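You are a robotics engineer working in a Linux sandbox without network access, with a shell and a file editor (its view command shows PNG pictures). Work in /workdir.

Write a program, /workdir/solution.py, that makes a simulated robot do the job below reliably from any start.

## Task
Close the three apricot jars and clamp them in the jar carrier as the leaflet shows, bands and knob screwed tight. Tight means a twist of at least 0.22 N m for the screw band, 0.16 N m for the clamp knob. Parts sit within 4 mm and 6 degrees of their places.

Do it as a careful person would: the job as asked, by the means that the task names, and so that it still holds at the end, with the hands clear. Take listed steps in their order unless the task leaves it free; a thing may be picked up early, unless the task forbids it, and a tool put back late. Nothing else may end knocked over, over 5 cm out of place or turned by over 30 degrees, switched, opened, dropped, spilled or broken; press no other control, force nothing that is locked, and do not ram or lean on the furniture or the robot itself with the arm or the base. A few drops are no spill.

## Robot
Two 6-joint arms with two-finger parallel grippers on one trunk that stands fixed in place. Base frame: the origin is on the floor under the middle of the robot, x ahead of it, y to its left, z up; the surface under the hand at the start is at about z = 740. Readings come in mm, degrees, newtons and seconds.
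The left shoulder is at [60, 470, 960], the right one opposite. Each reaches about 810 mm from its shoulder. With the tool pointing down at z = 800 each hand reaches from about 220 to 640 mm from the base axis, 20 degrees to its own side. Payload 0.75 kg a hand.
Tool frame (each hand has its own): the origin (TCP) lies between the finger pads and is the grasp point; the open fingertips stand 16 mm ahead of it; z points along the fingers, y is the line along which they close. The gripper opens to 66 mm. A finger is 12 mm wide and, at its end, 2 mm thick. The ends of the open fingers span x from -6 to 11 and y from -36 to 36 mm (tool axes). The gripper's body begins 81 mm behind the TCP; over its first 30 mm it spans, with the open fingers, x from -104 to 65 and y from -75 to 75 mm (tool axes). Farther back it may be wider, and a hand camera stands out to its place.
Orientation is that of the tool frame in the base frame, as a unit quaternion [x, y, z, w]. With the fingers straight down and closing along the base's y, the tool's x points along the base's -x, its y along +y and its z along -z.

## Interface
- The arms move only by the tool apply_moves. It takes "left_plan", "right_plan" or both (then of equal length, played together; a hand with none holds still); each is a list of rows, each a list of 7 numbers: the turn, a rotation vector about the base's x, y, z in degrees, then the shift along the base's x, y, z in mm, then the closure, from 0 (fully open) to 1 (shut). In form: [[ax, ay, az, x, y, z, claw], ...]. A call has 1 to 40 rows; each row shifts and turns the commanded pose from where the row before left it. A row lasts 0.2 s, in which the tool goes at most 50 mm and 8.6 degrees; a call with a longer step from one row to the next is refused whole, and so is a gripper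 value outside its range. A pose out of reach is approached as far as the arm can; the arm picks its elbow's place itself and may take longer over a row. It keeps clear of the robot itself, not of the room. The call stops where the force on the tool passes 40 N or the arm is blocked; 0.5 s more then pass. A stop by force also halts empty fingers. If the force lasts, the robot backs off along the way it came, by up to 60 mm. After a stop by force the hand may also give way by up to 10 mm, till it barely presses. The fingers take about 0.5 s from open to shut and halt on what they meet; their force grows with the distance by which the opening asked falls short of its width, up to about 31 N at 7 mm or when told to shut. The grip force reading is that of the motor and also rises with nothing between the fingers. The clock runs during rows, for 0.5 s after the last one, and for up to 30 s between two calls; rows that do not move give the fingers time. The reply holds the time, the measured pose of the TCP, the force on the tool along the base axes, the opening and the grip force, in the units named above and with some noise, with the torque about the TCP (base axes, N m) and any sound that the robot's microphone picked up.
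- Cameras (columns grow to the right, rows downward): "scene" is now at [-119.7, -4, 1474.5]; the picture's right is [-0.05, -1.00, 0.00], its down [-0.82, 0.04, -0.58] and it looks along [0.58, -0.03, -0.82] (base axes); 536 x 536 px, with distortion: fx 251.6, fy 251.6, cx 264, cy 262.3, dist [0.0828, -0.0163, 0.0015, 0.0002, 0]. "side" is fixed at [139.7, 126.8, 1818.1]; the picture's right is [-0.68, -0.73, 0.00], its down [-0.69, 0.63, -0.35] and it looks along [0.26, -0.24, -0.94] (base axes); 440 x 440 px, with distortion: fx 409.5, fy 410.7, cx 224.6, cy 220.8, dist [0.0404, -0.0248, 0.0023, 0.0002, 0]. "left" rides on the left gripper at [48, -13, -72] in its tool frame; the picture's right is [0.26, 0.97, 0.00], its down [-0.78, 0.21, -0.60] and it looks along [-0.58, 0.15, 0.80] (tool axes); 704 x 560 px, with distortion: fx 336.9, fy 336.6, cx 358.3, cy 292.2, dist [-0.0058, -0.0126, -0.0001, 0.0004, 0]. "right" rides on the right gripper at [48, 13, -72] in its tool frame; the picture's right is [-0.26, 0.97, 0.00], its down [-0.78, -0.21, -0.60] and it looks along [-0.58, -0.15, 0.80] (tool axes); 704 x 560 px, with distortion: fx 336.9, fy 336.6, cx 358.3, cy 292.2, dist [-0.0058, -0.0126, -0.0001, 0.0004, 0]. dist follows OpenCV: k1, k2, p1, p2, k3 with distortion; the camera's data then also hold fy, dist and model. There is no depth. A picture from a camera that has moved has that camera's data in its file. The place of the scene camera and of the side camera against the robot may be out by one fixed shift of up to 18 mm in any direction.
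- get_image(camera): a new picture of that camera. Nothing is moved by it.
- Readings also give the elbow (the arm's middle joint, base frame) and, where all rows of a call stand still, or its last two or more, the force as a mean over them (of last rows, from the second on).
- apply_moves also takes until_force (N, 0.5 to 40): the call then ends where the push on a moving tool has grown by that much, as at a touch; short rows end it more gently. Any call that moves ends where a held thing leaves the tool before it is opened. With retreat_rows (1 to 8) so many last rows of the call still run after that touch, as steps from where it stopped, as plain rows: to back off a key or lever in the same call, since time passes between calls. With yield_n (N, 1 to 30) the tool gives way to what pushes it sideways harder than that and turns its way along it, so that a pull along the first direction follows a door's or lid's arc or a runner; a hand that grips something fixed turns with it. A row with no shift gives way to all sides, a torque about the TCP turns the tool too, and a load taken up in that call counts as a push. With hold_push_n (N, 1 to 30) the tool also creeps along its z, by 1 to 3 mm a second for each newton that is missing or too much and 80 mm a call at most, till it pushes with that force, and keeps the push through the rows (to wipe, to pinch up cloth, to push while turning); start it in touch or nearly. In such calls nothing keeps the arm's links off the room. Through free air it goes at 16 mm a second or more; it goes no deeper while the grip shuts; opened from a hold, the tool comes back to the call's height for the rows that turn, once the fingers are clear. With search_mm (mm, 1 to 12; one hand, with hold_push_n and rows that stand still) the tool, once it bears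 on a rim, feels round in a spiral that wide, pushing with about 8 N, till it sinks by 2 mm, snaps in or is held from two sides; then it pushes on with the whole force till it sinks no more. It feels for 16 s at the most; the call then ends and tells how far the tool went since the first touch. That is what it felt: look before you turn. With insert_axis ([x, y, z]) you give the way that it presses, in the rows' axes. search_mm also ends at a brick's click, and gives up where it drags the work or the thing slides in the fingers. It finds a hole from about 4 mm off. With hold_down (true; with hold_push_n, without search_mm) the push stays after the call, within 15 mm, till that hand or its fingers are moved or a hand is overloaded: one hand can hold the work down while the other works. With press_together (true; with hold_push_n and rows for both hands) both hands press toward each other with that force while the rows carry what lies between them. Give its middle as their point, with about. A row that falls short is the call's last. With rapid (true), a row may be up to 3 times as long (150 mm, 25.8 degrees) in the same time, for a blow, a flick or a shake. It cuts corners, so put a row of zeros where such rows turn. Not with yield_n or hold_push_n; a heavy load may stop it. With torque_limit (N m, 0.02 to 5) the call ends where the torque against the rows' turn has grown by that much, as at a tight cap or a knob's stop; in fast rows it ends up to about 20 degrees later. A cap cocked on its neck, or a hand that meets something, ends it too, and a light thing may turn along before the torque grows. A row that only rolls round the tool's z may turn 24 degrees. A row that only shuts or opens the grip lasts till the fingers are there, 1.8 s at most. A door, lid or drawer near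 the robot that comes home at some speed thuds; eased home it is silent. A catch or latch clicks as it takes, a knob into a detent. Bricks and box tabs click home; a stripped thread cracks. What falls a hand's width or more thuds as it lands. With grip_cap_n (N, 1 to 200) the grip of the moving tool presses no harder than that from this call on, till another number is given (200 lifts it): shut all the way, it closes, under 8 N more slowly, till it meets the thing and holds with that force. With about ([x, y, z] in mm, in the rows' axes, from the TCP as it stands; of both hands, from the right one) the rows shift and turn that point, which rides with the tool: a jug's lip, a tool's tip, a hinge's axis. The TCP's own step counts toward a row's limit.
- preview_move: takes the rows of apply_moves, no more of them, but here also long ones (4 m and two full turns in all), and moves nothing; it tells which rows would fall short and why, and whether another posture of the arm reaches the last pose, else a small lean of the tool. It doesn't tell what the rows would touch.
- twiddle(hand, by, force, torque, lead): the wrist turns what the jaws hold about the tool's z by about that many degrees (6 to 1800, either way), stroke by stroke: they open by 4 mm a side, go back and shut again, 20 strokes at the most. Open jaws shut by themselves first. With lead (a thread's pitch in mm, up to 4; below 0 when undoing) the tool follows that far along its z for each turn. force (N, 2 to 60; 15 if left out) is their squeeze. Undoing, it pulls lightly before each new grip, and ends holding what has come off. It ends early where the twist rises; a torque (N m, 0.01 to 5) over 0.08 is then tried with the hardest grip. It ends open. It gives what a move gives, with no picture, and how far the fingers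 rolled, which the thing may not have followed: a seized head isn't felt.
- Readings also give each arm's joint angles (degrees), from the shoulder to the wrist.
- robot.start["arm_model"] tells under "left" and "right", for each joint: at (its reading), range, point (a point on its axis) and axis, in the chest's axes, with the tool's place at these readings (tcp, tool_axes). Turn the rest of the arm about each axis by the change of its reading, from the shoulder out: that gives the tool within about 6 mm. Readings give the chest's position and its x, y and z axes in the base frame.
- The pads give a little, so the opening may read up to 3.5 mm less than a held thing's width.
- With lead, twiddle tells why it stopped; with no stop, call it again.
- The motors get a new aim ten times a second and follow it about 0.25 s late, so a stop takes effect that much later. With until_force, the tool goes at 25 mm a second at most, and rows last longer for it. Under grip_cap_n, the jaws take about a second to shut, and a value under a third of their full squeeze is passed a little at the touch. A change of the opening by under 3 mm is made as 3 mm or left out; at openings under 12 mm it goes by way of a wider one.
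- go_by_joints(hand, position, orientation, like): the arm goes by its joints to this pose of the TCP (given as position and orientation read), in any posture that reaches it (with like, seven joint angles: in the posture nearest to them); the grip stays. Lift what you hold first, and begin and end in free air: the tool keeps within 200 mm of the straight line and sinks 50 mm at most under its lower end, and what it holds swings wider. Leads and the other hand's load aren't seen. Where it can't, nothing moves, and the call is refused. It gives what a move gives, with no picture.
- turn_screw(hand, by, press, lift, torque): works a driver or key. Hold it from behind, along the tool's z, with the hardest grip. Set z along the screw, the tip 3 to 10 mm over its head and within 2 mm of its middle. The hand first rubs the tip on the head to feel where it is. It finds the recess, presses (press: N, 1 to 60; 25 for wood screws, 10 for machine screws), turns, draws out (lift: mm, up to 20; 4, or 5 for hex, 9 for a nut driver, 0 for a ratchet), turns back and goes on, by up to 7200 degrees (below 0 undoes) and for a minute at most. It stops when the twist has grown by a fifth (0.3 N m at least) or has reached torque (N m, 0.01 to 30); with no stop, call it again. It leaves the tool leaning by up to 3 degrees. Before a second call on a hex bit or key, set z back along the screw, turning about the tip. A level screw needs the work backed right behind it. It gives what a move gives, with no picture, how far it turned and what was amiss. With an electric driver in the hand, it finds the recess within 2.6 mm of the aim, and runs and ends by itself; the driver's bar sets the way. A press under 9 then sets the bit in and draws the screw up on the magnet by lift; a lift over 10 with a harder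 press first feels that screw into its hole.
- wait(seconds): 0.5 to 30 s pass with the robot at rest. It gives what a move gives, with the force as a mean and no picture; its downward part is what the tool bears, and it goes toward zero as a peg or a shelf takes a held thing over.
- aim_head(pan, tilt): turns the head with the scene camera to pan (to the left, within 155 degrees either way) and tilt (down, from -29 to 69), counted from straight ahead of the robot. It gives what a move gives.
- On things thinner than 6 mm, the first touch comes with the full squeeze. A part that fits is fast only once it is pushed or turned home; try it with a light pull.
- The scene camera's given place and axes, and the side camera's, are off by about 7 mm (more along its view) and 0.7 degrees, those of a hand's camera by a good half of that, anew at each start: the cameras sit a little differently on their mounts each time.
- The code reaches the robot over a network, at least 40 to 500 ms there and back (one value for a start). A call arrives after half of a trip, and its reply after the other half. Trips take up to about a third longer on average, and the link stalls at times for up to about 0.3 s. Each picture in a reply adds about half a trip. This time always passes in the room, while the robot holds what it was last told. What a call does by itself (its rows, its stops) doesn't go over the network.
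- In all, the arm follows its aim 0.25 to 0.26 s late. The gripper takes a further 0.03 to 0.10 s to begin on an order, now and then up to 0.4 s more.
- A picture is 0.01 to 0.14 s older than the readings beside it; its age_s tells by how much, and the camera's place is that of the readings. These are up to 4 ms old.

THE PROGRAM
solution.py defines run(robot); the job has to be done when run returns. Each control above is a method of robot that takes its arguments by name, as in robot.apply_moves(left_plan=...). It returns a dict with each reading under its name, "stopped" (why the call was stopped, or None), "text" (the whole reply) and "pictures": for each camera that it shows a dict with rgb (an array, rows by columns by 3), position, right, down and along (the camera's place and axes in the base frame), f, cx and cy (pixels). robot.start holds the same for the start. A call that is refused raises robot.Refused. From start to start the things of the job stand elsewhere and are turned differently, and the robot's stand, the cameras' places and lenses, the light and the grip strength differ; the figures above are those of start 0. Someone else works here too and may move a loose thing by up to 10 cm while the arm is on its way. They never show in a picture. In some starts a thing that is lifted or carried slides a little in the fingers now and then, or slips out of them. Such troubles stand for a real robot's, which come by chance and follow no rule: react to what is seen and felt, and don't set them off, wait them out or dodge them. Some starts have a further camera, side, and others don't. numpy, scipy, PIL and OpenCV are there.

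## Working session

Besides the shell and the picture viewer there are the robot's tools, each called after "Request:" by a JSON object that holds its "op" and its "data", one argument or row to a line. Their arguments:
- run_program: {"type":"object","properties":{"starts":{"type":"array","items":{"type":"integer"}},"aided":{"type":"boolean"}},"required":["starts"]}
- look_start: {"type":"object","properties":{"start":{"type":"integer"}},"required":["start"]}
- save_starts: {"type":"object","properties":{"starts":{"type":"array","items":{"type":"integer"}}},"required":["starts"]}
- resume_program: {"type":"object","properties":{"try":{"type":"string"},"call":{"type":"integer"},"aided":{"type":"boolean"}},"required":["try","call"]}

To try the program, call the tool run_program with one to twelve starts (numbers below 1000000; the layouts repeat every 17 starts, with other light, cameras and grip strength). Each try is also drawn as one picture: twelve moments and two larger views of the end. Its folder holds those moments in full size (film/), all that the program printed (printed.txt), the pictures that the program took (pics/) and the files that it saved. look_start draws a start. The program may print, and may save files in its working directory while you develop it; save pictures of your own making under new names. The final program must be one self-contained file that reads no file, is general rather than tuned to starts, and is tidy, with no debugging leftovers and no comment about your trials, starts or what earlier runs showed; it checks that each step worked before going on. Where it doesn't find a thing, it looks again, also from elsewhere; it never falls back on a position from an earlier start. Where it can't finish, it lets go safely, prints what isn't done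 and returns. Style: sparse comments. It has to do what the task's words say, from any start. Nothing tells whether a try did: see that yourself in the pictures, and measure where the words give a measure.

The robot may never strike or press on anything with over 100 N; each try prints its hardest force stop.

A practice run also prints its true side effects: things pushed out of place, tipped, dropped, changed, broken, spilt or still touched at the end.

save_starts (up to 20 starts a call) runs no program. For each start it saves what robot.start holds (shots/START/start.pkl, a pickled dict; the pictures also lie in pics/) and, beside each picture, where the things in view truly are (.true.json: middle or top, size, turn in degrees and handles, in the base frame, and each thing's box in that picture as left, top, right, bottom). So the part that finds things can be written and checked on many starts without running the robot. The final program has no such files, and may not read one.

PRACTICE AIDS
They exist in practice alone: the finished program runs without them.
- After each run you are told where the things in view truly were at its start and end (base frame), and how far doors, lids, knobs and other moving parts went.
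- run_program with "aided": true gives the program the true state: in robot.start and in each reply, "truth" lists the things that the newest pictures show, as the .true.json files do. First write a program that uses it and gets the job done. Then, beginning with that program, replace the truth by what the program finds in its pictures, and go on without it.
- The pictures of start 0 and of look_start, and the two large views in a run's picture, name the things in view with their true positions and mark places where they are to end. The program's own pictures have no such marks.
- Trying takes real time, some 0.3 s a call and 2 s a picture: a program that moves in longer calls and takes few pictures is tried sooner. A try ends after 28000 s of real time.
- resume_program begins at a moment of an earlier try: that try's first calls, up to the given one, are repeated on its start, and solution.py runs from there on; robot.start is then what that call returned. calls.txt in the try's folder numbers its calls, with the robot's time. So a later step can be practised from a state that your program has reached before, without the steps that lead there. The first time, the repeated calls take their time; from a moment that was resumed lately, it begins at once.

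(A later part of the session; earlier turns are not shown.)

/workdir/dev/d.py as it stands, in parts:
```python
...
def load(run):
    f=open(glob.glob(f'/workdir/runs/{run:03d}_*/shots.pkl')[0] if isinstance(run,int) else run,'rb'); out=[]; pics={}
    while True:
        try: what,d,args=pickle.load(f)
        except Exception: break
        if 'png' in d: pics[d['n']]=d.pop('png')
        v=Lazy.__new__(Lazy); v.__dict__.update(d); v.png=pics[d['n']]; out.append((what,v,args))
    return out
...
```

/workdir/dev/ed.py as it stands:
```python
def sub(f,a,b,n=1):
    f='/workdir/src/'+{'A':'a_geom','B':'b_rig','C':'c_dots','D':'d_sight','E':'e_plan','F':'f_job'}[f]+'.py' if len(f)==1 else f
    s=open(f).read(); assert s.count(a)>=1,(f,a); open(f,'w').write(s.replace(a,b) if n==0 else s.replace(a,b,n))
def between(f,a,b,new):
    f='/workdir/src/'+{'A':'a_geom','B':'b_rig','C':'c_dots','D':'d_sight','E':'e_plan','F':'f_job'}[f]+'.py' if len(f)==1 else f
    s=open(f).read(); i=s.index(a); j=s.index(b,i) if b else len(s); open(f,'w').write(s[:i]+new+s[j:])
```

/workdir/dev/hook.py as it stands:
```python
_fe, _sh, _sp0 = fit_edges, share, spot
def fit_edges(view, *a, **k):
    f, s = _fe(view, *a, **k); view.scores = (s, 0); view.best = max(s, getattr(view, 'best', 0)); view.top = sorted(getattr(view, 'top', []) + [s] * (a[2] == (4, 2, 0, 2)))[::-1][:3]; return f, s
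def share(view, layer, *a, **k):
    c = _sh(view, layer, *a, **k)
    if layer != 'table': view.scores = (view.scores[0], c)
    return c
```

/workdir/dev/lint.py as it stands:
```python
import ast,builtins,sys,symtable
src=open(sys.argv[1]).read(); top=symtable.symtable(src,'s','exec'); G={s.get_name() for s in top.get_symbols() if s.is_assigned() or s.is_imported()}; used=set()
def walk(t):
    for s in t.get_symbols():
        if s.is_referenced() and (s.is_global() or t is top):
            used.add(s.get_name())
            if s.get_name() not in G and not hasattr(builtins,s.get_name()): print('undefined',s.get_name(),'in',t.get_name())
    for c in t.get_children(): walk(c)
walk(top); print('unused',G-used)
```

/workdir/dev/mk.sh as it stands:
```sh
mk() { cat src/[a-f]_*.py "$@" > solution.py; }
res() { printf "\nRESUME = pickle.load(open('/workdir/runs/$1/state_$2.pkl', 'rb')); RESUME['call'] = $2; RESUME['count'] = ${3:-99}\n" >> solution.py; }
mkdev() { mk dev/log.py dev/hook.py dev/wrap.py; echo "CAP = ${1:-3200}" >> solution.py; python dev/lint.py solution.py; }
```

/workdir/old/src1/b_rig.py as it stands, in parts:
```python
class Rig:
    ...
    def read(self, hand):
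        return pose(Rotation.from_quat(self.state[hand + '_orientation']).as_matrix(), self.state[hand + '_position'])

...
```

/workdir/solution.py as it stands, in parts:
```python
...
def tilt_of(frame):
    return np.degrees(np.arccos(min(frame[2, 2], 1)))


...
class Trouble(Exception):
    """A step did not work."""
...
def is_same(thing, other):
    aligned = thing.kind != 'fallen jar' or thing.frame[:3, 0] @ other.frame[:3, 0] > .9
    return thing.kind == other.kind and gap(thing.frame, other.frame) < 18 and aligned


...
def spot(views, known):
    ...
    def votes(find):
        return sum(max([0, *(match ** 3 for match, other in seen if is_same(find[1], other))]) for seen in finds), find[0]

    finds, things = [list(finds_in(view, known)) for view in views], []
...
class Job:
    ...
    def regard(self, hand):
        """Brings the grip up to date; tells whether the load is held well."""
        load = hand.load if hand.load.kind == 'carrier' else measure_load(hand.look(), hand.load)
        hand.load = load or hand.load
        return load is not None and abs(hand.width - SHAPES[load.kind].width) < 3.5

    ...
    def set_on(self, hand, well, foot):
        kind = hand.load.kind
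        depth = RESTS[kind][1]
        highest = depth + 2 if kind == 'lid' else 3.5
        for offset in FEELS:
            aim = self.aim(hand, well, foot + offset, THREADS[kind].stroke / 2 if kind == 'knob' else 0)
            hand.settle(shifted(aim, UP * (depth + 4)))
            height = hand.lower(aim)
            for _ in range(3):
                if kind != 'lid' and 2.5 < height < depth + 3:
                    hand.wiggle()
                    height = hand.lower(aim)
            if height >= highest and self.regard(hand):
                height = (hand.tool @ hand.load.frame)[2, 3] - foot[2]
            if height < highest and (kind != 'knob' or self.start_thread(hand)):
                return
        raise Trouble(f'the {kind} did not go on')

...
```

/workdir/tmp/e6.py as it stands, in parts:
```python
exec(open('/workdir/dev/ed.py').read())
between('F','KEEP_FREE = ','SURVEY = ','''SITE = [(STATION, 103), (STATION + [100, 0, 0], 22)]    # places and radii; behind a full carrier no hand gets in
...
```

Request:
{"op": "run_program", "data": {
  "starts": [0,1,2,3,5,6,8,9,10,12,14,16],
  "aided": true
}}

```text
start 0: the program ran to its end; ended at 493 s after 260 calls; force stops 0; side effects: none; picture: runs/048_start0/film.png
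truly, at the start (base frame, mm): jar carrier middle [488.0, -92.0, 806.0], turned -84.0 degrees; apricot jar middle [564.0, -260.0, 785.0], turned -97.0 degrees; sealing lid middle [640.0, -57.0, 746.0], turned -25.0 degrees; apricot jar middle [448.0, 80.0, 785.0], turned -76.0 degrees; sealing lid middle [265.0, -424.0, 746.0], turned -162.0 degrees; apricot jar middle [380.0, 371.0, 785.0], turned 120.0 degrees; sealing lid middle [738.0, -309.0, 746.0], turned 24.0 degrees; clamp star middle [528.0, 243.0, 748.0], turned 94.0 degrees; screw band middle [475.0, -589.0, 750.0], turned -55.0 degrees; screw band middle [331.0, -330.0, 750.0], turned 1.0 degrees; screw band middle [543.0, -344.0, 750.0], turned -71.0 degrees; clamp knob middle [454.0, -346.0, 754.0], turned -42.0 degrees
truly, at the end (base frame, mm): jar carrier middle [305.0, 1.0, 806.0], turned -89.0 degrees; apricot jar middle [564.0, -260.0, 785.0], turned -97.0 degrees; sealing lid middle [640.0, -57.0, 746.0], turned -25.0 degrees; apricot jar middle [448.0, 80.0, 785.0], turned -76.0 degrees; sealing lid middle [262.0, -425.0, 747.0], turned -162.0 degrees; apricot jar middle [380.0, 371.0, 785.0], turned 120.0 degrees; sealing lid middle [697.0, -240.0, 747.0], turned 26.0 degrees; clamp star middle [528.0, 243.0, 748.0], turned 94.0 degrees; screw band middle [472.0, -588.0, 750.0], turned -55.0 degrees; screw band middle [341.0, -319.0, 750.0], turned 2.0 degrees; screw band middle [541.0, -344.0, 750.0], turned -71.0 degrees; clamp knob middle [453.0, -346.0, 754.0], turned -44.0 degrees
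The jars are closed and clamped.

start 1: the program ran to its end; ended at 466 s after 261 calls; force stops 0; side effects: none; picture: runs/048_start1/film.png
truly, at the start (base frame, mm): jar carrier middle [381.0, 81.0, 806.0], turned 179.0 degrees; apricot jar middle [601.0, 226.0, 785.0], turned 12.0 degrees; sealing lid middle [315.0, -170.0, 746.0], turned -38.0 degrees; apricot jar middle [589.0, 130.0, 785.0], turned 116.0 degrees; sealing lid middle [436.0, -132.0, 746.0], turned 67.0 degrees; apricot jar middle [313.0, 347.0, 785.0], turned -158.0 degrees; sealing lid middle [455.0, -387.0, 746.0], turned -39.0 degrees; clamp star middle [546.0, 546.0, 748.0], turned -45.0 degrees; screw band middle [564.0, 42.0, 750.0], turned 89.0 degrees; screw band middle [582.0, -99.0, 750.0], turned 81.0 degrees; screw band middle [555.0, -250.0, 750.0], turned 28.0 degrees; clamp knob middle [689.0, 196.0, 754.0], turned 178.0 degrees
truly, at the end (base frame, mm): 
The jars are closed and clamped.

start 2: the program ran to its end; ended at 638 s after 377 calls; force stops 0; side effects: none; picture: runs/048_start2/film.png
truly, at the start (base frame, mm): jar carrier middle [322.0, -8.0, 806.0], turned -107.0 degrees; apricot jar middle [558.0, 253.0, 785.0], turned -51.0 degrees; sealing lid middle [456.0, -439.0, 746.0], turned 53.0 degrees; apricot jar middle [416.0, 312.0, 785.0], turned -140.0 degrees; sealing lid middle [655.0, -175.0, 746.0], turned -157.0 degrees; apricot jar middle [520.0, 368.0, 785.0], turned -161.0 degrees; sealing lid middle [302.0, -317.0, 746.0], turned -44.0 degrees; clamp star middle [592.0, 21.0, 748.0], turned 115.0 degrees; screw band middle [539.0, -178.0, 750.0], turned 121.0 degrees; screw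 band middle [724.0, -322.0, 750.0], turned 127.0 degrees; screw band middle [457.0, -276.0, 750.0], turned -89.0 degrees; clamp knob middle [661.0, -418.0, 754.0], turned -81.0 degrees
truly, at the end (base frame, mm): jar carrier middle [303.0, 1.0, 806.0], turned -91.0 degrees; apricot jar middle [558.0, 253.0, 785.0], turned -51.0 degrees; sealing lid middle [456.0, -438.0, 747.0], turned 53.0 degrees; apricot jar middle [416.0, 312.0, 785.0], turned -140.0 degrees; sealing lid middle [655.0, -175.0, 746.0], turned -157.0 degrees; apricot jar middle [520.0, 368.0, 785.0], turned -161.0 degrees; sealing lid middle [303.0, -320.0, 747.0], turned -44.0 degrees; clamp star middle [592.0, 21.0, 748.0], turned 115.0 degrees; screw band middle [543.0, -176.0, 750.0], turned 121.0 degrees; screw band middle [719.0, -282.0, 750.0], turned -109.0 degrees; screw band middle [470.0, -276.0, 750.0], turned -89.0 degrees; clamp knob middle [663.0, -418.0, 754.0], turned -81.0 degrees
prepare: the carrier is not where it was
prepare: the left arm was stopped in row 8 (left hand): the held thing left the tool
The jars are closed and clamped.

start 3: the program ran to its end; ended at 600 s after 336 calls; force stops 0; side effects: none; picture: runs/048_start3/film.png
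truly, at the start (base frame, mm): jar carrier middle [569.0, -83.0, 806.0], turned -79.0 degrees; apricot jar middle [475.0, 392.0, 785.0], turned -178.0 degrees; sealing lid middle [412.0, -369.0, 746.0], turned -148.0 degrees; apricot jar middle [459.0, 229.0, 785.0], turned -84.0 degrees; sealing lid middle [311.0, -141.0, 746.0], turned 60.0 degrees; apricot jar middle [295.0, -38.0, 785.0], turned -41.0 degrees; sealing lid middle [569.0, -285.0, 746.0], turned 6.0 degrees; clamp star middle [610.0, 176.0, 748.0], turned -86.0 degrees; screw band middle [683.0, -356.0, 750.0], turned 54.0 degrees; screw band middle [398.0, -5.0, 750.0], turned 162.0 degrees; screw band middle [595.0, -430.0, 750.0], turned -95.0 degrees; clamp knob middle [561.0, -224.0, 754.0], turned 177.0 degrees
truly, at the end (base frame, mm): jar carrier middle [304.0, -2.0, 806.0], turned -90.0 degrees; apricot jar middle [475.0, 392.0, 785.0], turned -178.0 degrees; sealing lid middle [416.0, -368.0, 747.0], turned -148.0 degrees; apricot jar middle [459.0, 229.0, 785.0], turned -84.0 degrees; sealing lid middle [310.0, -140.0, 747.0], turned 60.0 degrees; apricot jar middle [413.0, -219.0, 785.0], turned -68.0 degrees; sealing lid middle [569.0, -285.0, 746.0], turned 6.0 degrees; clamp star middle [610.0, 176.0, 748.0], turned -86.0 degrees; screw band middle [660.0, -359.0, 750.0], turned 54.0 degrees; screw band middle [397.0, -493.0, 750.0], turned 101.0 degrees; screw band middle [609.0, -429.0, 750.0], turned -95.0 degrees; clamp knob middle [328.0, -306.0, 756.0], turned 164.0 degrees
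The jars are closed and clamped.

start 5: the program ran to its end; ended at 414 s after 250 calls; force stops 0; side effects: none; picture: runs/048_start5/film.png
truly, at the start (base frame, mm): jar carrier middle [577.0, 112.0, 806.0], turned 66.0 degrees; apricot jar middle [337.0, 467.0, 785.0], turned -132.0 degrees; sealing lid middle [450.0, -72.0, 746.0], turned -22.0 degrees; apricot jar middle [367.0, 336.0, 785.0], turned 13.0 degrees; sealing lid middle [393.0, 185.0, 746.0], turned 74.0 degrees; apricot jar middle [283.0, 122.0, 785.0], turned 30.0 degrees; sealing lid middle [515.0, -342.0, 746.0], turned -110.0 degrees; clamp star middle [607.0, 500.0, 748.0], turned -122.0 degrees; screw band middle [608.0, -271.0, 750.0], turned 3.0 degrees; screw band middle [437.0, -222.0, 750.0], turned 125.0 degrees; screw band middle [287.0, -252.0, 750.0], turned -164.0 degrees; clamp knob middle [608.0, -58.0, 754.0], turned -127.0 degrees
truly, at the end (base frame, mm): jar carrier middle [304.0, -4.0, 806.0], turned 30.0 degrees; apricot jar middle [337.0, 467.0, 785.0], turned -132.0 degrees; sealing lid middle [450.0, -72.0, 746.0], turned -22.0 degrees; apricot jar middle [367.0, 336.0, 785.0], turned 13.0 degrees; sealing lid middle [393.0, 184.0, 747.0], turned 73.0 degrees; apricot jar middle [283.0, 122.0, 785.0], turned 30.0 degrees; sealing lid middle [513.0, -341.0, 747.0], turned -109.0 degrees; clamp star middle [607.0, 500.0, 748.0], turned -122.0 degrees; screw band middle [547.0, -265.0, 750.0], turned 160.0 degrees; screw band middle [443.0, -197.0, 750.0], turned 126.0 degrees; screw band middle [308.0, -254.0, 750.0], turned -164.0 degrees; clamp knob middle [609.0, -57.0, 754.0], turned -127.0 degrees
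The jars are closed and clamped.

start 6: the program ran to its end; ended at 478 s after 315 calls; force stops 0; side effects: none; picture: runs/048_start6/film.png
truly, at the start (base frame, mm): jar carrier middle [561.0, 22.0, 806.0], turned 5.0 degrees; apricot jar middle [366.0, -20.0, 785.0], turned 44.0 degrees; sealing lid middle [458.0, -175.0, 746.0], turned -53.0 degrees; apricot jar middle [322.0, 296.0, 785.0], turned -109.0 degrees; sealing lid middle [601.0, -405.0, 746.0], turned 178.0 degrees; apricot jar middle [323.0, 117.0, 785.0], turned 144.0 degrees; sealing lid middle [500.0, -384.0, 746.0], turned -14.0 degrees; clamp star middle [563.0, 255.0, 748.0], turned 174.0 degrees; screw band middle [455.0, -299.0, 750.0], turned 158.0 degrees; screw band middle [574.0, -334.0, 750.0], turned -1.0 degrees; screw band middle [697.0, -123.0, 750.0], turned -162.0 degrees; clamp knob middle [548.0, -189.0, 754.0], turned 81.0 degrees
truly, at the end (base frame, mm): jar carrier middle [301.0, 3.0, 806.0], turned 28.0 degrees; apricot jar middle [318.0, -293.0, 785.0], turned 22.0 degrees; sealing lid middle [459.0, -175.0, 747.0], turned -53.0 degrees; apricot jar middle [322.0, 296.0, 785.0], turned -109.0 degrees; sealing lid middle [601.0, -405.0, 746.0], turned 178.0 degrees; apricot jar middle [406.0, 398.0, 785.0], turned -175.0 degrees; sealing lid middle [500.0, -384.0, 747.0], turned -16.0 degrees; clamp star middle [563.0, 255.0, 748.0], turned 174.0 degrees; screw band middle [457.0, -300.0, 750.0], turned 157.0 degrees; screw band middle [616.0, -321.0, 750.0], turned -4.0 degrees; screw band middle [698.0, -124.0, 750.0], turned -162.0 degrees; clamp knob middle [548.0, -189.0, 754.0], turned 81.0 degrees
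The jars are closed and clamped.

start 8: the program ran to its end; ended at 535 s after 349 calls; force stops 0; side effects: none; picture: runs/048_start8/film.png
truly, at the start (base frame, mm): jar carrier middle [593.0, 33.0, 806.0], turned -142.0 degrees; apricot jar middle [314.0, 398.0, 785.0], turned -154.0 degrees; sealing lid middle [428.0, -4.0, 746.0], turned 1.0 degrees; apricot jar middle [489.0, 201.0, 785.0], turned -90.0 degrees; sealing lid middle [414.0, 86.0, 746.0], turned 103.0 degrees; apricot jar middle [422.0, 407.0, 785.0], turned 135.0 degrees; sealing lid middle [400.0, -127.0, 746.0], turned 38.0 degrees; clamp star middle [641.0, 268.0, 748.0], turned -180.0 degrees; screw band middle [611.0, -371.0, 750.0], turned 139.0 degrees; screw band middle [503.0, -281.0, 750.0], turned 162.0 degrees; screw band middle [587.0, -274.0, 750.0], turned -175.0 degrees; clamp knob middle [415.0, -269.0, 754.0], turned -139.0 degrees
truly, at the end (base frame, mm): jar carrier middle [303.0, 4.0, 806.0], turned 150.0 degrees; apricot jar middle [314.0, 398.0, 785.0], turned -154.0 degrees; sealing lid middle [287.0, -269.0, 747.0], turned 10.0 degrees; apricot jar middle [457.0, 249.0, 785.0], turned -87.0 degrees; sealing lid middle [338.0, 274.0, 747.0], turned 115.0 degrees; apricot jar middle [422.0, 407.0, 785.0], turned 135.0 degrees; sealing lid middle [400.0, -127.0, 746.0], turned 38.0 degrees; clamp star middle [641.0, 268.0, 748.0], turned -180.0 degrees; screw band middle [625.0, -371.0, 750.0], turned 138.0 degrees; screw band middle [501.0, -276.0, 750.0], turned 162.0 degrees; screw band middle [598.0, -260.0, 750.0], turned -175.0 degrees; clamp knob middle [325.0, -249.0, 758.0], turned -33.0 degrees
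The jars are closed and clamped.

start 9: the program ran to its end; ended at 421 s after 250 calls; force stops 0; side effects: none; picture: runs/048_start9/film.png
truly, at the start (base frame, mm): jar carrier middle [411.0, -68.0, 806.0], turned -27.0 degrees; apricot jar middle [353.0, 124.0, 785.0], turned -165.0 degrees; sealing lid middle [350.0, -298.0, 746.0], turned 171.0 degrees; apricot jar middle [479.0, 254.0, 785.0], turned -126.0 degrees; sealing lid middle [607.0, -121.0, 746.0], turned -73.0 degrees; apricot jar middle [636.0, 367.0, 785.0], turned -74.0 degrees; sealing lid middle [693.0, -230.0, 746.0], turned -155.0 degrees; clamp star middle [662.0, 127.0, 748.0], turned 89.0 degrees; screw band middle [623.0, -334.0, 750.0], turned -109.0 degrees; screw band middle [515.0, -360.0, 750.0], turned -29.0 degrees; screw band middle [626.0, -455.0, 750.0], turned 89.0 degrees; clamp knob middle [506.0, -228.0, 754.0], turned -112.0 degrees
truly, at the end (base frame, mm): jar carrier middle [303.0, 1.0, 806.0], turned 30.0 degrees; apricot jar middle [353.0, 124.0, 785.0], turned -165.0 degrees; sealing lid middle [343.0, -310.0, 747.0], turned 167.0 degrees; apricot jar middle [479.0, 254.0, 785.0], turned -126.0 degrees; sealing lid middle [610.0, -121.0, 747.0], turned -73.0 degrees; apricot jar middle [636.0, 367.0, 785.0], turned -74.0 degrees; sealing lid middle [693.0, -230.0, 746.0], turned -155.0 degrees; clamp star middle [662.0, 127.0, 748.0], turned 89.0 degrees; screw band middle [623.0, -334.0, 750.0], turned -109.0 degrees; screw band middle [443.0, -292.0, 750.0], turned -24.0 degrees; screw band middle [626.0, -455.0, 750.0], turned 89.0 degrees; clamp knob middle [505.0, -226.0, 754.0], turned -112.0 degrees
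The jars are closed and clamped.

start 10: the program ran to its end; ended at 425 s after 278 calls; force stops 0; side effects: none; picture: runs/048_start10/film.png
truly, at the start (base frame, mm): jar carrier middle [477.0, -185.0, 806.0], turned 27.0 degrees; apricot jar middle [433.0, 23.0, 785.0], turned 83.0 degrees; sealing lid middle [284.0, -346.0, 746.0], turned -36.0 degrees; apricot jar middle [493.0, 243.0, 785.0], turned 31.0 degrees; sealing lid middle [605.0, -565.0, 746.0], turned -82.0 degrees; apricot jar middle [398.0, 130.0, 785.0], turned 137.0 degrees; sealing lid middle [701.0, -182.0, 746.0], turned 22.0 degrees; clamp star middle [569.0, 77.0, 748.0], turned -89.0 degrees; screw band middle [559.0, -421.0, 750.0], turned -8.0 degrees; screw band middle [296.0, -480.0, 750.0], turned -124.0 degrees; screw band middle [679.0, -380.0, 750.0], turned 179.0 degrees; clamp knob middle [726.0, -285.0, 754.0], turned 99.0 degrees
truly, at the end (base frame, mm): 
The jars are closed and clamped.

start 12: the program ran to its end; ended at 504 s after 265 calls; force stops 0; side effects: none; picture: runs/048_start12/film.png
truly, at the start (base frame, mm): jar carrier middle [454.0, -11.0, 806.0], turned -87.0 degrees; apricot jar middle [409.0, 164.0, 785.0], turned 122.0 degrees; sealing lid middle [425.0, -349.0, 746.0], turned 48.0 degrees; apricot jar middle [399.0, 316.0, 785.0], turned -79.0 degrees; sealing lid middle [512.0, -163.0, 746.0], turned 47.0 degrees; apricot jar middle [469.0, 400.0, 785.0], turned 171.0 degrees; sealing lid middle [364.0, -169.0, 746.0], turned -64.0 degrees; clamp star middle [581.0, 237.0, 748.0], turned 103.0 degrees; screw band middle [671.0, -348.0, 750.0], turned -25.0 degrees; screw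 band middle [469.0, -248.0, 750.0], turned -111.0 degrees; screw band middle [582.0, -321.0, 750.0], turned 153.0 degrees; clamp knob middle [587.0, -238.0, 754.0], turned -166.0 degrees
truly, at the end (base frame, mm): jar carrier middle [307.0, 1.0, 806.0], turned -90.0 degrees; apricot jar middle [409.0, 164.0, 785.0], turned 122.0 degrees; sealing lid middle [424.0, -347.0, 747.0], turned 48.0 degrees; apricot jar middle [399.0, 316.0, 785.0], turned -79.0 degrees; sealing lid middle [512.0, -163.0, 746.0], turned 47.0 degrees; apricot jar middle [469.0, 400.0, 785.0], turned 171.0 degrees; sealing lid middle [362.0, -171.0, 747.0], turned -64.0 degrees; clamp star middle [581.0, 237.0, 748.0], turned 103.0 degrees; screw band middle [672.0, -347.0, 750.0], turned -25.0 degrees; screw band middle [452.0, -220.0, 750.0], turned -121.0 degrees; screw band middle [587.0, -366.0, 750.0], turned 153.0 degrees; clamp knob middle [587.0, -238.0, 754.0], turned -167.0 degrees
The jars are closed and clamped.

start 14: the program ran to its end; ended at 544 s after 363 calls; force stops 0; side effects: none; picture: runs/048_start14/film.png
truly, at the start (base frame, mm): jar carrier middle [559.0, -11.0, 806.0], turned -103.0 degrees; apricot jar middle [391.0, -85.0, 785.0], turned -47.0 degrees; sealing lid middle [499.0, -173.0, 746.0], turned 112.0 degrees; apricot jar middle [589.0, 389.0, 785.0], turned -162.0 degrees; sealing lid middle [544.0, -261.0, 746.0], turned -89.0 degrees; apricot jar middle [320.0, 151.0, 785.0], turned 135.0 degrees; sealing lid middle [544.0, -496.0, 746.0], turned 141.0 degrees; clamp star middle [529.0, 229.0, 748.0], turned -107.0 degrees; screw band middle [692.0, -323.0, 750.0], turned -67.0 degrees; screw band middle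 [394.0, -326.0, 750.0], turned -10.0 degrees; screw band middle [673.0, -201.0, 750.0], turned 99.0 degrees; clamp knob middle [575.0, -200.0, 754.0], turned 83.0 degrees
truly, at the end (base frame, mm): jar carrier middle [305.0, -1.0, 806.0], turned -89.0 degrees; apricot jar middle [389.0, -197.0, 785.0], turned -57.0 degrees; sealing lid middle [508.0, -371.0, 747.0], turned 90.0 degrees; apricot jar middle [589.0, 389.0, 785.0], turned -162.0 degrees; sealing lid middle [544.0, -261.0, 746.0], turned -89.0 degrees; apricot jar middle [320.0, 151.0, 785.0], turned 135.0 degrees; sealing lid middle [544.0, -496.0, 747.0], turned 141.0 degrees; clamp star middle [529.0, 229.0, 748.0], turned -107.0 degrees; screw band middle [692.0, -324.0, 750.0], turned -67.0 degrees; screw band middle [408.0, -327.0, 750.0], turned -11.0 degrees; screw band middle [673.0, -204.0, 750.0], turned 99.0 degrees; clamp knob middle [575.0, -201.0, 754.0], turned 83.0 degrees
prepare: the carrier is not where it was
The jars are closed and clamped.

start 16: the program ran to its end; ended at 424 s after 265 calls; force stops 0; side effects: none; picture: runs/048_start16/film.png
truly, at the start (base frame, mm): jar carrier middle [392.0, 41.0, 806.0], turned 31.0 degrees; apricot jar middle [648.0, 174.0, 785.0], turned 48.0 degrees; sealing lid middle [647.0, -217.0, 746.0], turned 65.0 degrees; apricot jar middle [470.0, 274.0, 785.0], turned 1.0 degrees; sealing lid middle [647.0, -336.0, 746.0], turned -169.0 degrees; apricot jar middle [265.0, 211.0, 785.0], turned 169.0 degrees; sealing lid middle [346.0, -147.0, 746.0], turned 161.0 degrees; clamp star middle [563.0, 442.0, 748.0], turned 31.0 degrees; screw band middle [324.0, -276.0, 750.0], turned -166.0 degrees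; screw band middle [414.0, -274.0, 750.0], turned -62.0 degrees; screw band middle [602.0, -103.0, 750.0], turned 162.0 degrees; clamp knob middle [550.0, 21.0, 754.0], turned -1.0 degrees
truly, at the end (base frame, mm): jar carrier middle [298.0, 3.0, 806.0], turned 30.0 degrees; apricot jar middle [648.0, 174.0, 785.0], turned 48.0 degrees; sealing lid middle [647.0, -217.0, 746.0], turned 65.0 degrees; apricot jar middle [470.0, 274.0, 785.0], turned 1.0 degrees; sealing lid middle [647.0, -325.0, 747.0], turned -169.0 degrees; apricot jar middle [265.0, 211.0, 785.0], turned 169.0 degrees; sealing lid middle [346.0, -150.0, 747.0], turned 161.0 degrees; clamp star middle [563.0, 442.0, 748.0], turned 31.0 degrees; screw band middle [277.0, -268.0, 750.0], turned -34.0 degrees; screw band middle [412.0, -273.0, 750.0], turned -63.0 degrees; screw band middle [598.0, -101.0, 750.0], turned 162.0 degrees; clamp knob middle [549.0, 20.0, 754.0], turned 0.0 degrees
The jars are closed and clamped.
```

```bash
cd /workdir; grep -h -E " drop [a-z]+ [0-9]|skip" runs/048_*/out.txt | cut -d' ' -f3- | sort | awk '{printf "%s | ", $0} NR%2==0 {print ""}' | sed 's/drop //g; s/lean/l/g; s/tilt/t/g; s/moved/m/g'; grep -E "drop knob" runs/048_*/out.txt | cut -c1-120
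```

```text
band 101 l 0 t 0 z [740.0, 760.0] m 4 | band 101 l 0 t 0 z [740.0, 760.0] m 6 | 
band 101 l 0 t 0 z [740.0, 760.0] m 84 | band 105 l 35 t 0 z [740.0, 760.0] m 6 | 
band 109 l 0 t 0 z [740.0, 760.0] m 18 | band 109 l 0 t 0 z [740.0, 760.0] m 85 | 
band 109 l 0 t 180 z [740.0, 760.0] m 53 | band 111 l 35 t 180 z [740.0, 760.0] m 42 | 
band 111 l 48 t 0 z [740.0, 760.0] m 5 | band 112 l 0 t 0 z [740.0, 760.0] m 15 | 
band 112 l 15 t 0 z [740.0, 760.0] m 8 | band 112 l 15 t 0 z [740.0, 760.0] m 80 | 
band 116 l 0 t 0 z [740.0, 760.0] m 7 | band 118 l 0 t 0 z [740.0, 760.0] m 102 | 
band 118 l 0 t 0 z [740.0, 760.0] m 15 | band 120 l 0 t 0 z [740.0, 760.0] m 13 | 
band 120 l 0 t 0 z [740.0, 760.0] m 14 | band 120 l 0 t 0 z [740.0, 760.0] m 5 | 
band 123 l 0 t 0 z [740.0, 760.0] m 2 | band 127 l 0 t 0 z [740.0, 760.0] m 2 | 
band 129 l 25 t 0 z [740.0, 760.0] m 101 | band 129 l 25 t 0 z [740.0, 760.0] m 22 | 
band 132 l 0 t 0 z [740.0, 760.0] m 2 | band 134 l 0 t 0 z [740.0, 760.0] m 32 | 
band 134 l 25 t 0 z [740.0, 760.0] m 5 | band 142 l 0 t 0 z [740.0, 760.0] m 43 | 
band 142 l 0 t 0 z [740.0, 760.0] m 97 | band 146 l 15 t 180 z [740.0, 760.0] m 62 | 
band 147 l 0 t 0 z [740.0, 760.0] m 25 | band 149 l 0 t 0 z [740.0, 760.0] m 21 | 
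band 151 l 0 t 0 z [740.0, 760.0] m 24 | band 152 l 25 t 0 z [740.0, 760.0] m 10 | 
band 170 l 0 t 0 z [740.0, 760.0] m 101 | band 170 l 0 t 0 z [740.0, 760.0] m 19 | 
band 170 l 0 t 0 z [740.0, 760.0] m 87 | band 91 l 0 t 0 z [740.0, 760.0] m 5 | 
band 97 l 0 t 0 z [740.0, 760.0] m 44 | call 129 | 
call 142 | call 142 | 
call 143 | call 145 | 
call 148 | call 149 | 
call 156 | call 156 | 
call 157 | call 158 | 
call 160 | call 160 | 
call 161 | call 169 | 
call 169 | call 172 | 
call 172 | call 172 | 
call 175 | call 176 | 
call 178 | call 184 | 
call 185 | call 186 | 
call 187 | call 188 | 
call 188 | call 189 | 
call 195 | call 198 | 
call 199 | call 200 | 
call 201 | call 202 | 
call 202 | call 203 | 
call 211 | call 211 | 
call 216 | call 216 | 
call 217 | call 217 | 
call 221 | call 224 | 
call 228 | call 229 | 
call 233 | call 238 | 
call 247 | call 248 | 
call 249 | call 251 | 
call 254 | call 260 | 
call 261 | call 262 | 
call 268 | call 269 | 
call 274 | call 275 | 
call 275 | call 283 | 
call 286 | call 288 | 
call 288 | call 296 | 
call 300 | call 303 | 
call 315 | call 315 | 
call 329 | knob 126 l 0 t 96 z [737.0, 779.0] m 92 | 
knob 129 l 0 t 0 z [740.0, 768.0] m 3 | knob 135 l 0 t 0 z [740.0, 768.0] m 4 | 
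knob 146 l 15 t 0 z [740.0, 768.0] m 4 | knob 150 l 35 t 180 z [740.0, 768.0] m 41 | 
knob 155 l 0 t 66 z [727.0, 784.0] m 12 | knob 169 l 35 t 0 z [740.0, 768.0] m 6 | 
knob 91 l 15 t 0 z [740.0, 768.0] m 4 | knob 93 l 0 t 0 z [740.0, 768.0] m 3 | 
knob 94 l 15 t 0 z [740.0, 768.0] m 7 | knob 99 l 35 t 0 z [740.0, 768.0] m 10 | 
lid 106 l 0 t 0 z [740.0, 753.0] m 3 | lid 119 l 0 t 0 z [740.0, 753.0] m 11 | 
lid 123 l 0 t 0 z [740.0, 753.0] m 3 | lid 126 l 0 t 0 z [740.0, 753.0] m 2 | 
lid 128 l 15 t 0 z [740.0, 753.0] m 15 | lid 135 l 0 t 0 z [740.0, 753.0] m 102 | 
lid 135 l 0 t 0 z [740.0, 753.0] m 4 | lid 138 l 0 t 0 z [740.0, 753.0] m 5 | 
lid 143 l 0 t 0 z [740.0, 753.0] m 9 | lid 144 l 0 t 0 z [740.0, 753.0] m 3 | 
lid 145 l 0 t 0 z [740.0, 753.0] m 3 | lid 151 l 0 t 0 z [740.0, 753.0] m 4 | 
lid 152 l 0 t 0 z [740.0, 753.0] m 5 | lid 157 l 0 t 0 z [740.0, 753.0] m 1 | 
lid 160 l 0 t 0 z [740.0, 753.0] m 3 | lid 162 l 0 t 0 z [740.0, 753.0] m 5 | 
lid 166 l 0 t 0 z [740.0, 753.0] m 3 | lid 91 l 0 t 0 z [740.0, 753.0] m 6 | 
lid 99 l 0 t 0 z [740.0, 753.0] m 5 | lid 99 l 25 t 0 z [740.0, 753.0] m 8 | 
skip band the band is not where it was | skip band the band is not where it was | 
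skip band the band is not where it was | skip knob there is no room over the knob | 
skip lid the lid is not where it was | runs/048_start0/out.txt:305 #51 drop knob 129 lean 0 tilt 0 z [740.0, 768.0] moved 3
runs/048_start10/out.txt:264 #49 drop knob 150 lean 35 tilt 180 z [740.0, 768.0] moved 41
runs/048_start12/out.txt:299 #51 drop knob 94 lean 15 tilt 0 z [740.0, 768.0] moved 7
runs/048_start14/out.txt:399 #78 drop knob 146 lean 15 tilt 0 z [740.0, 768.0] moved 4
runs/048_start16/out.txt:255 #51 drop knob 169 lean 35 tilt 0 z [740.0, 768.0] moved 6
runs/048_start2/out.txt:459 #84 drop knob 91 lean 15 tilt 0 z [740.0, 768.0] moved 4
runs/048_start3/out.txt:421 #66 drop knob 155 lean 0 tilt 66 z [727.0, 784.0] moved 12
runs/048_start5/out.txt:238 #45 drop knob 99 lean 35 tilt 0 z [740.0, 768.0] moved 10
runs/048_start6/out.txt:323 #61 drop knob 93 lean 0 tilt 0 z [740.0, 768.0] moved 3
runs/048_start8/out.txt:385 #66 drop knob 126 lean 0 tilt 96 z [737.0, 779.0] moved 92
runs/048_start9/out.txt:270 #51 drop knob 135 lean 0 tilt 0 z [740.0, 768.0] moved 4
```

```bash
cd /workdir; cat > tmp/e.py <<'E'
exec(open('/workdir/dev/ed.py').read())
sub('F','''            if height >= highest and self.regard(hand):
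                height = (hand.tool @ hand.load.frame)[2, 3] - foot[2]
''','''            if self.regard(hand):
                frame = hand.tool @ hand.load.frame
                height = min(height, frame[2, 3] - foot[2]) if tilt_of(frame) < 7 else np.inf
            elif kind == 'band':
                raise Trouble('the band is askew in the fingers')
''')
sub('D','''        return sum(max([0, *(match ** 3 for match, other in seen if is_same(find[1], other))]) for seen in finds), find[0]
''','''        match, thing = find
        return sum(max([0, *(vote for vote, other in seen if is_same(thing, other))]) ** 3 for seen in finds), match
''')
E
python tmp/e.py; . dev/mk.sh; mk; python dev/lint.py solution.py; mkdev 3600 >/dev/null
```

```text
unused {'run', '_'}
```

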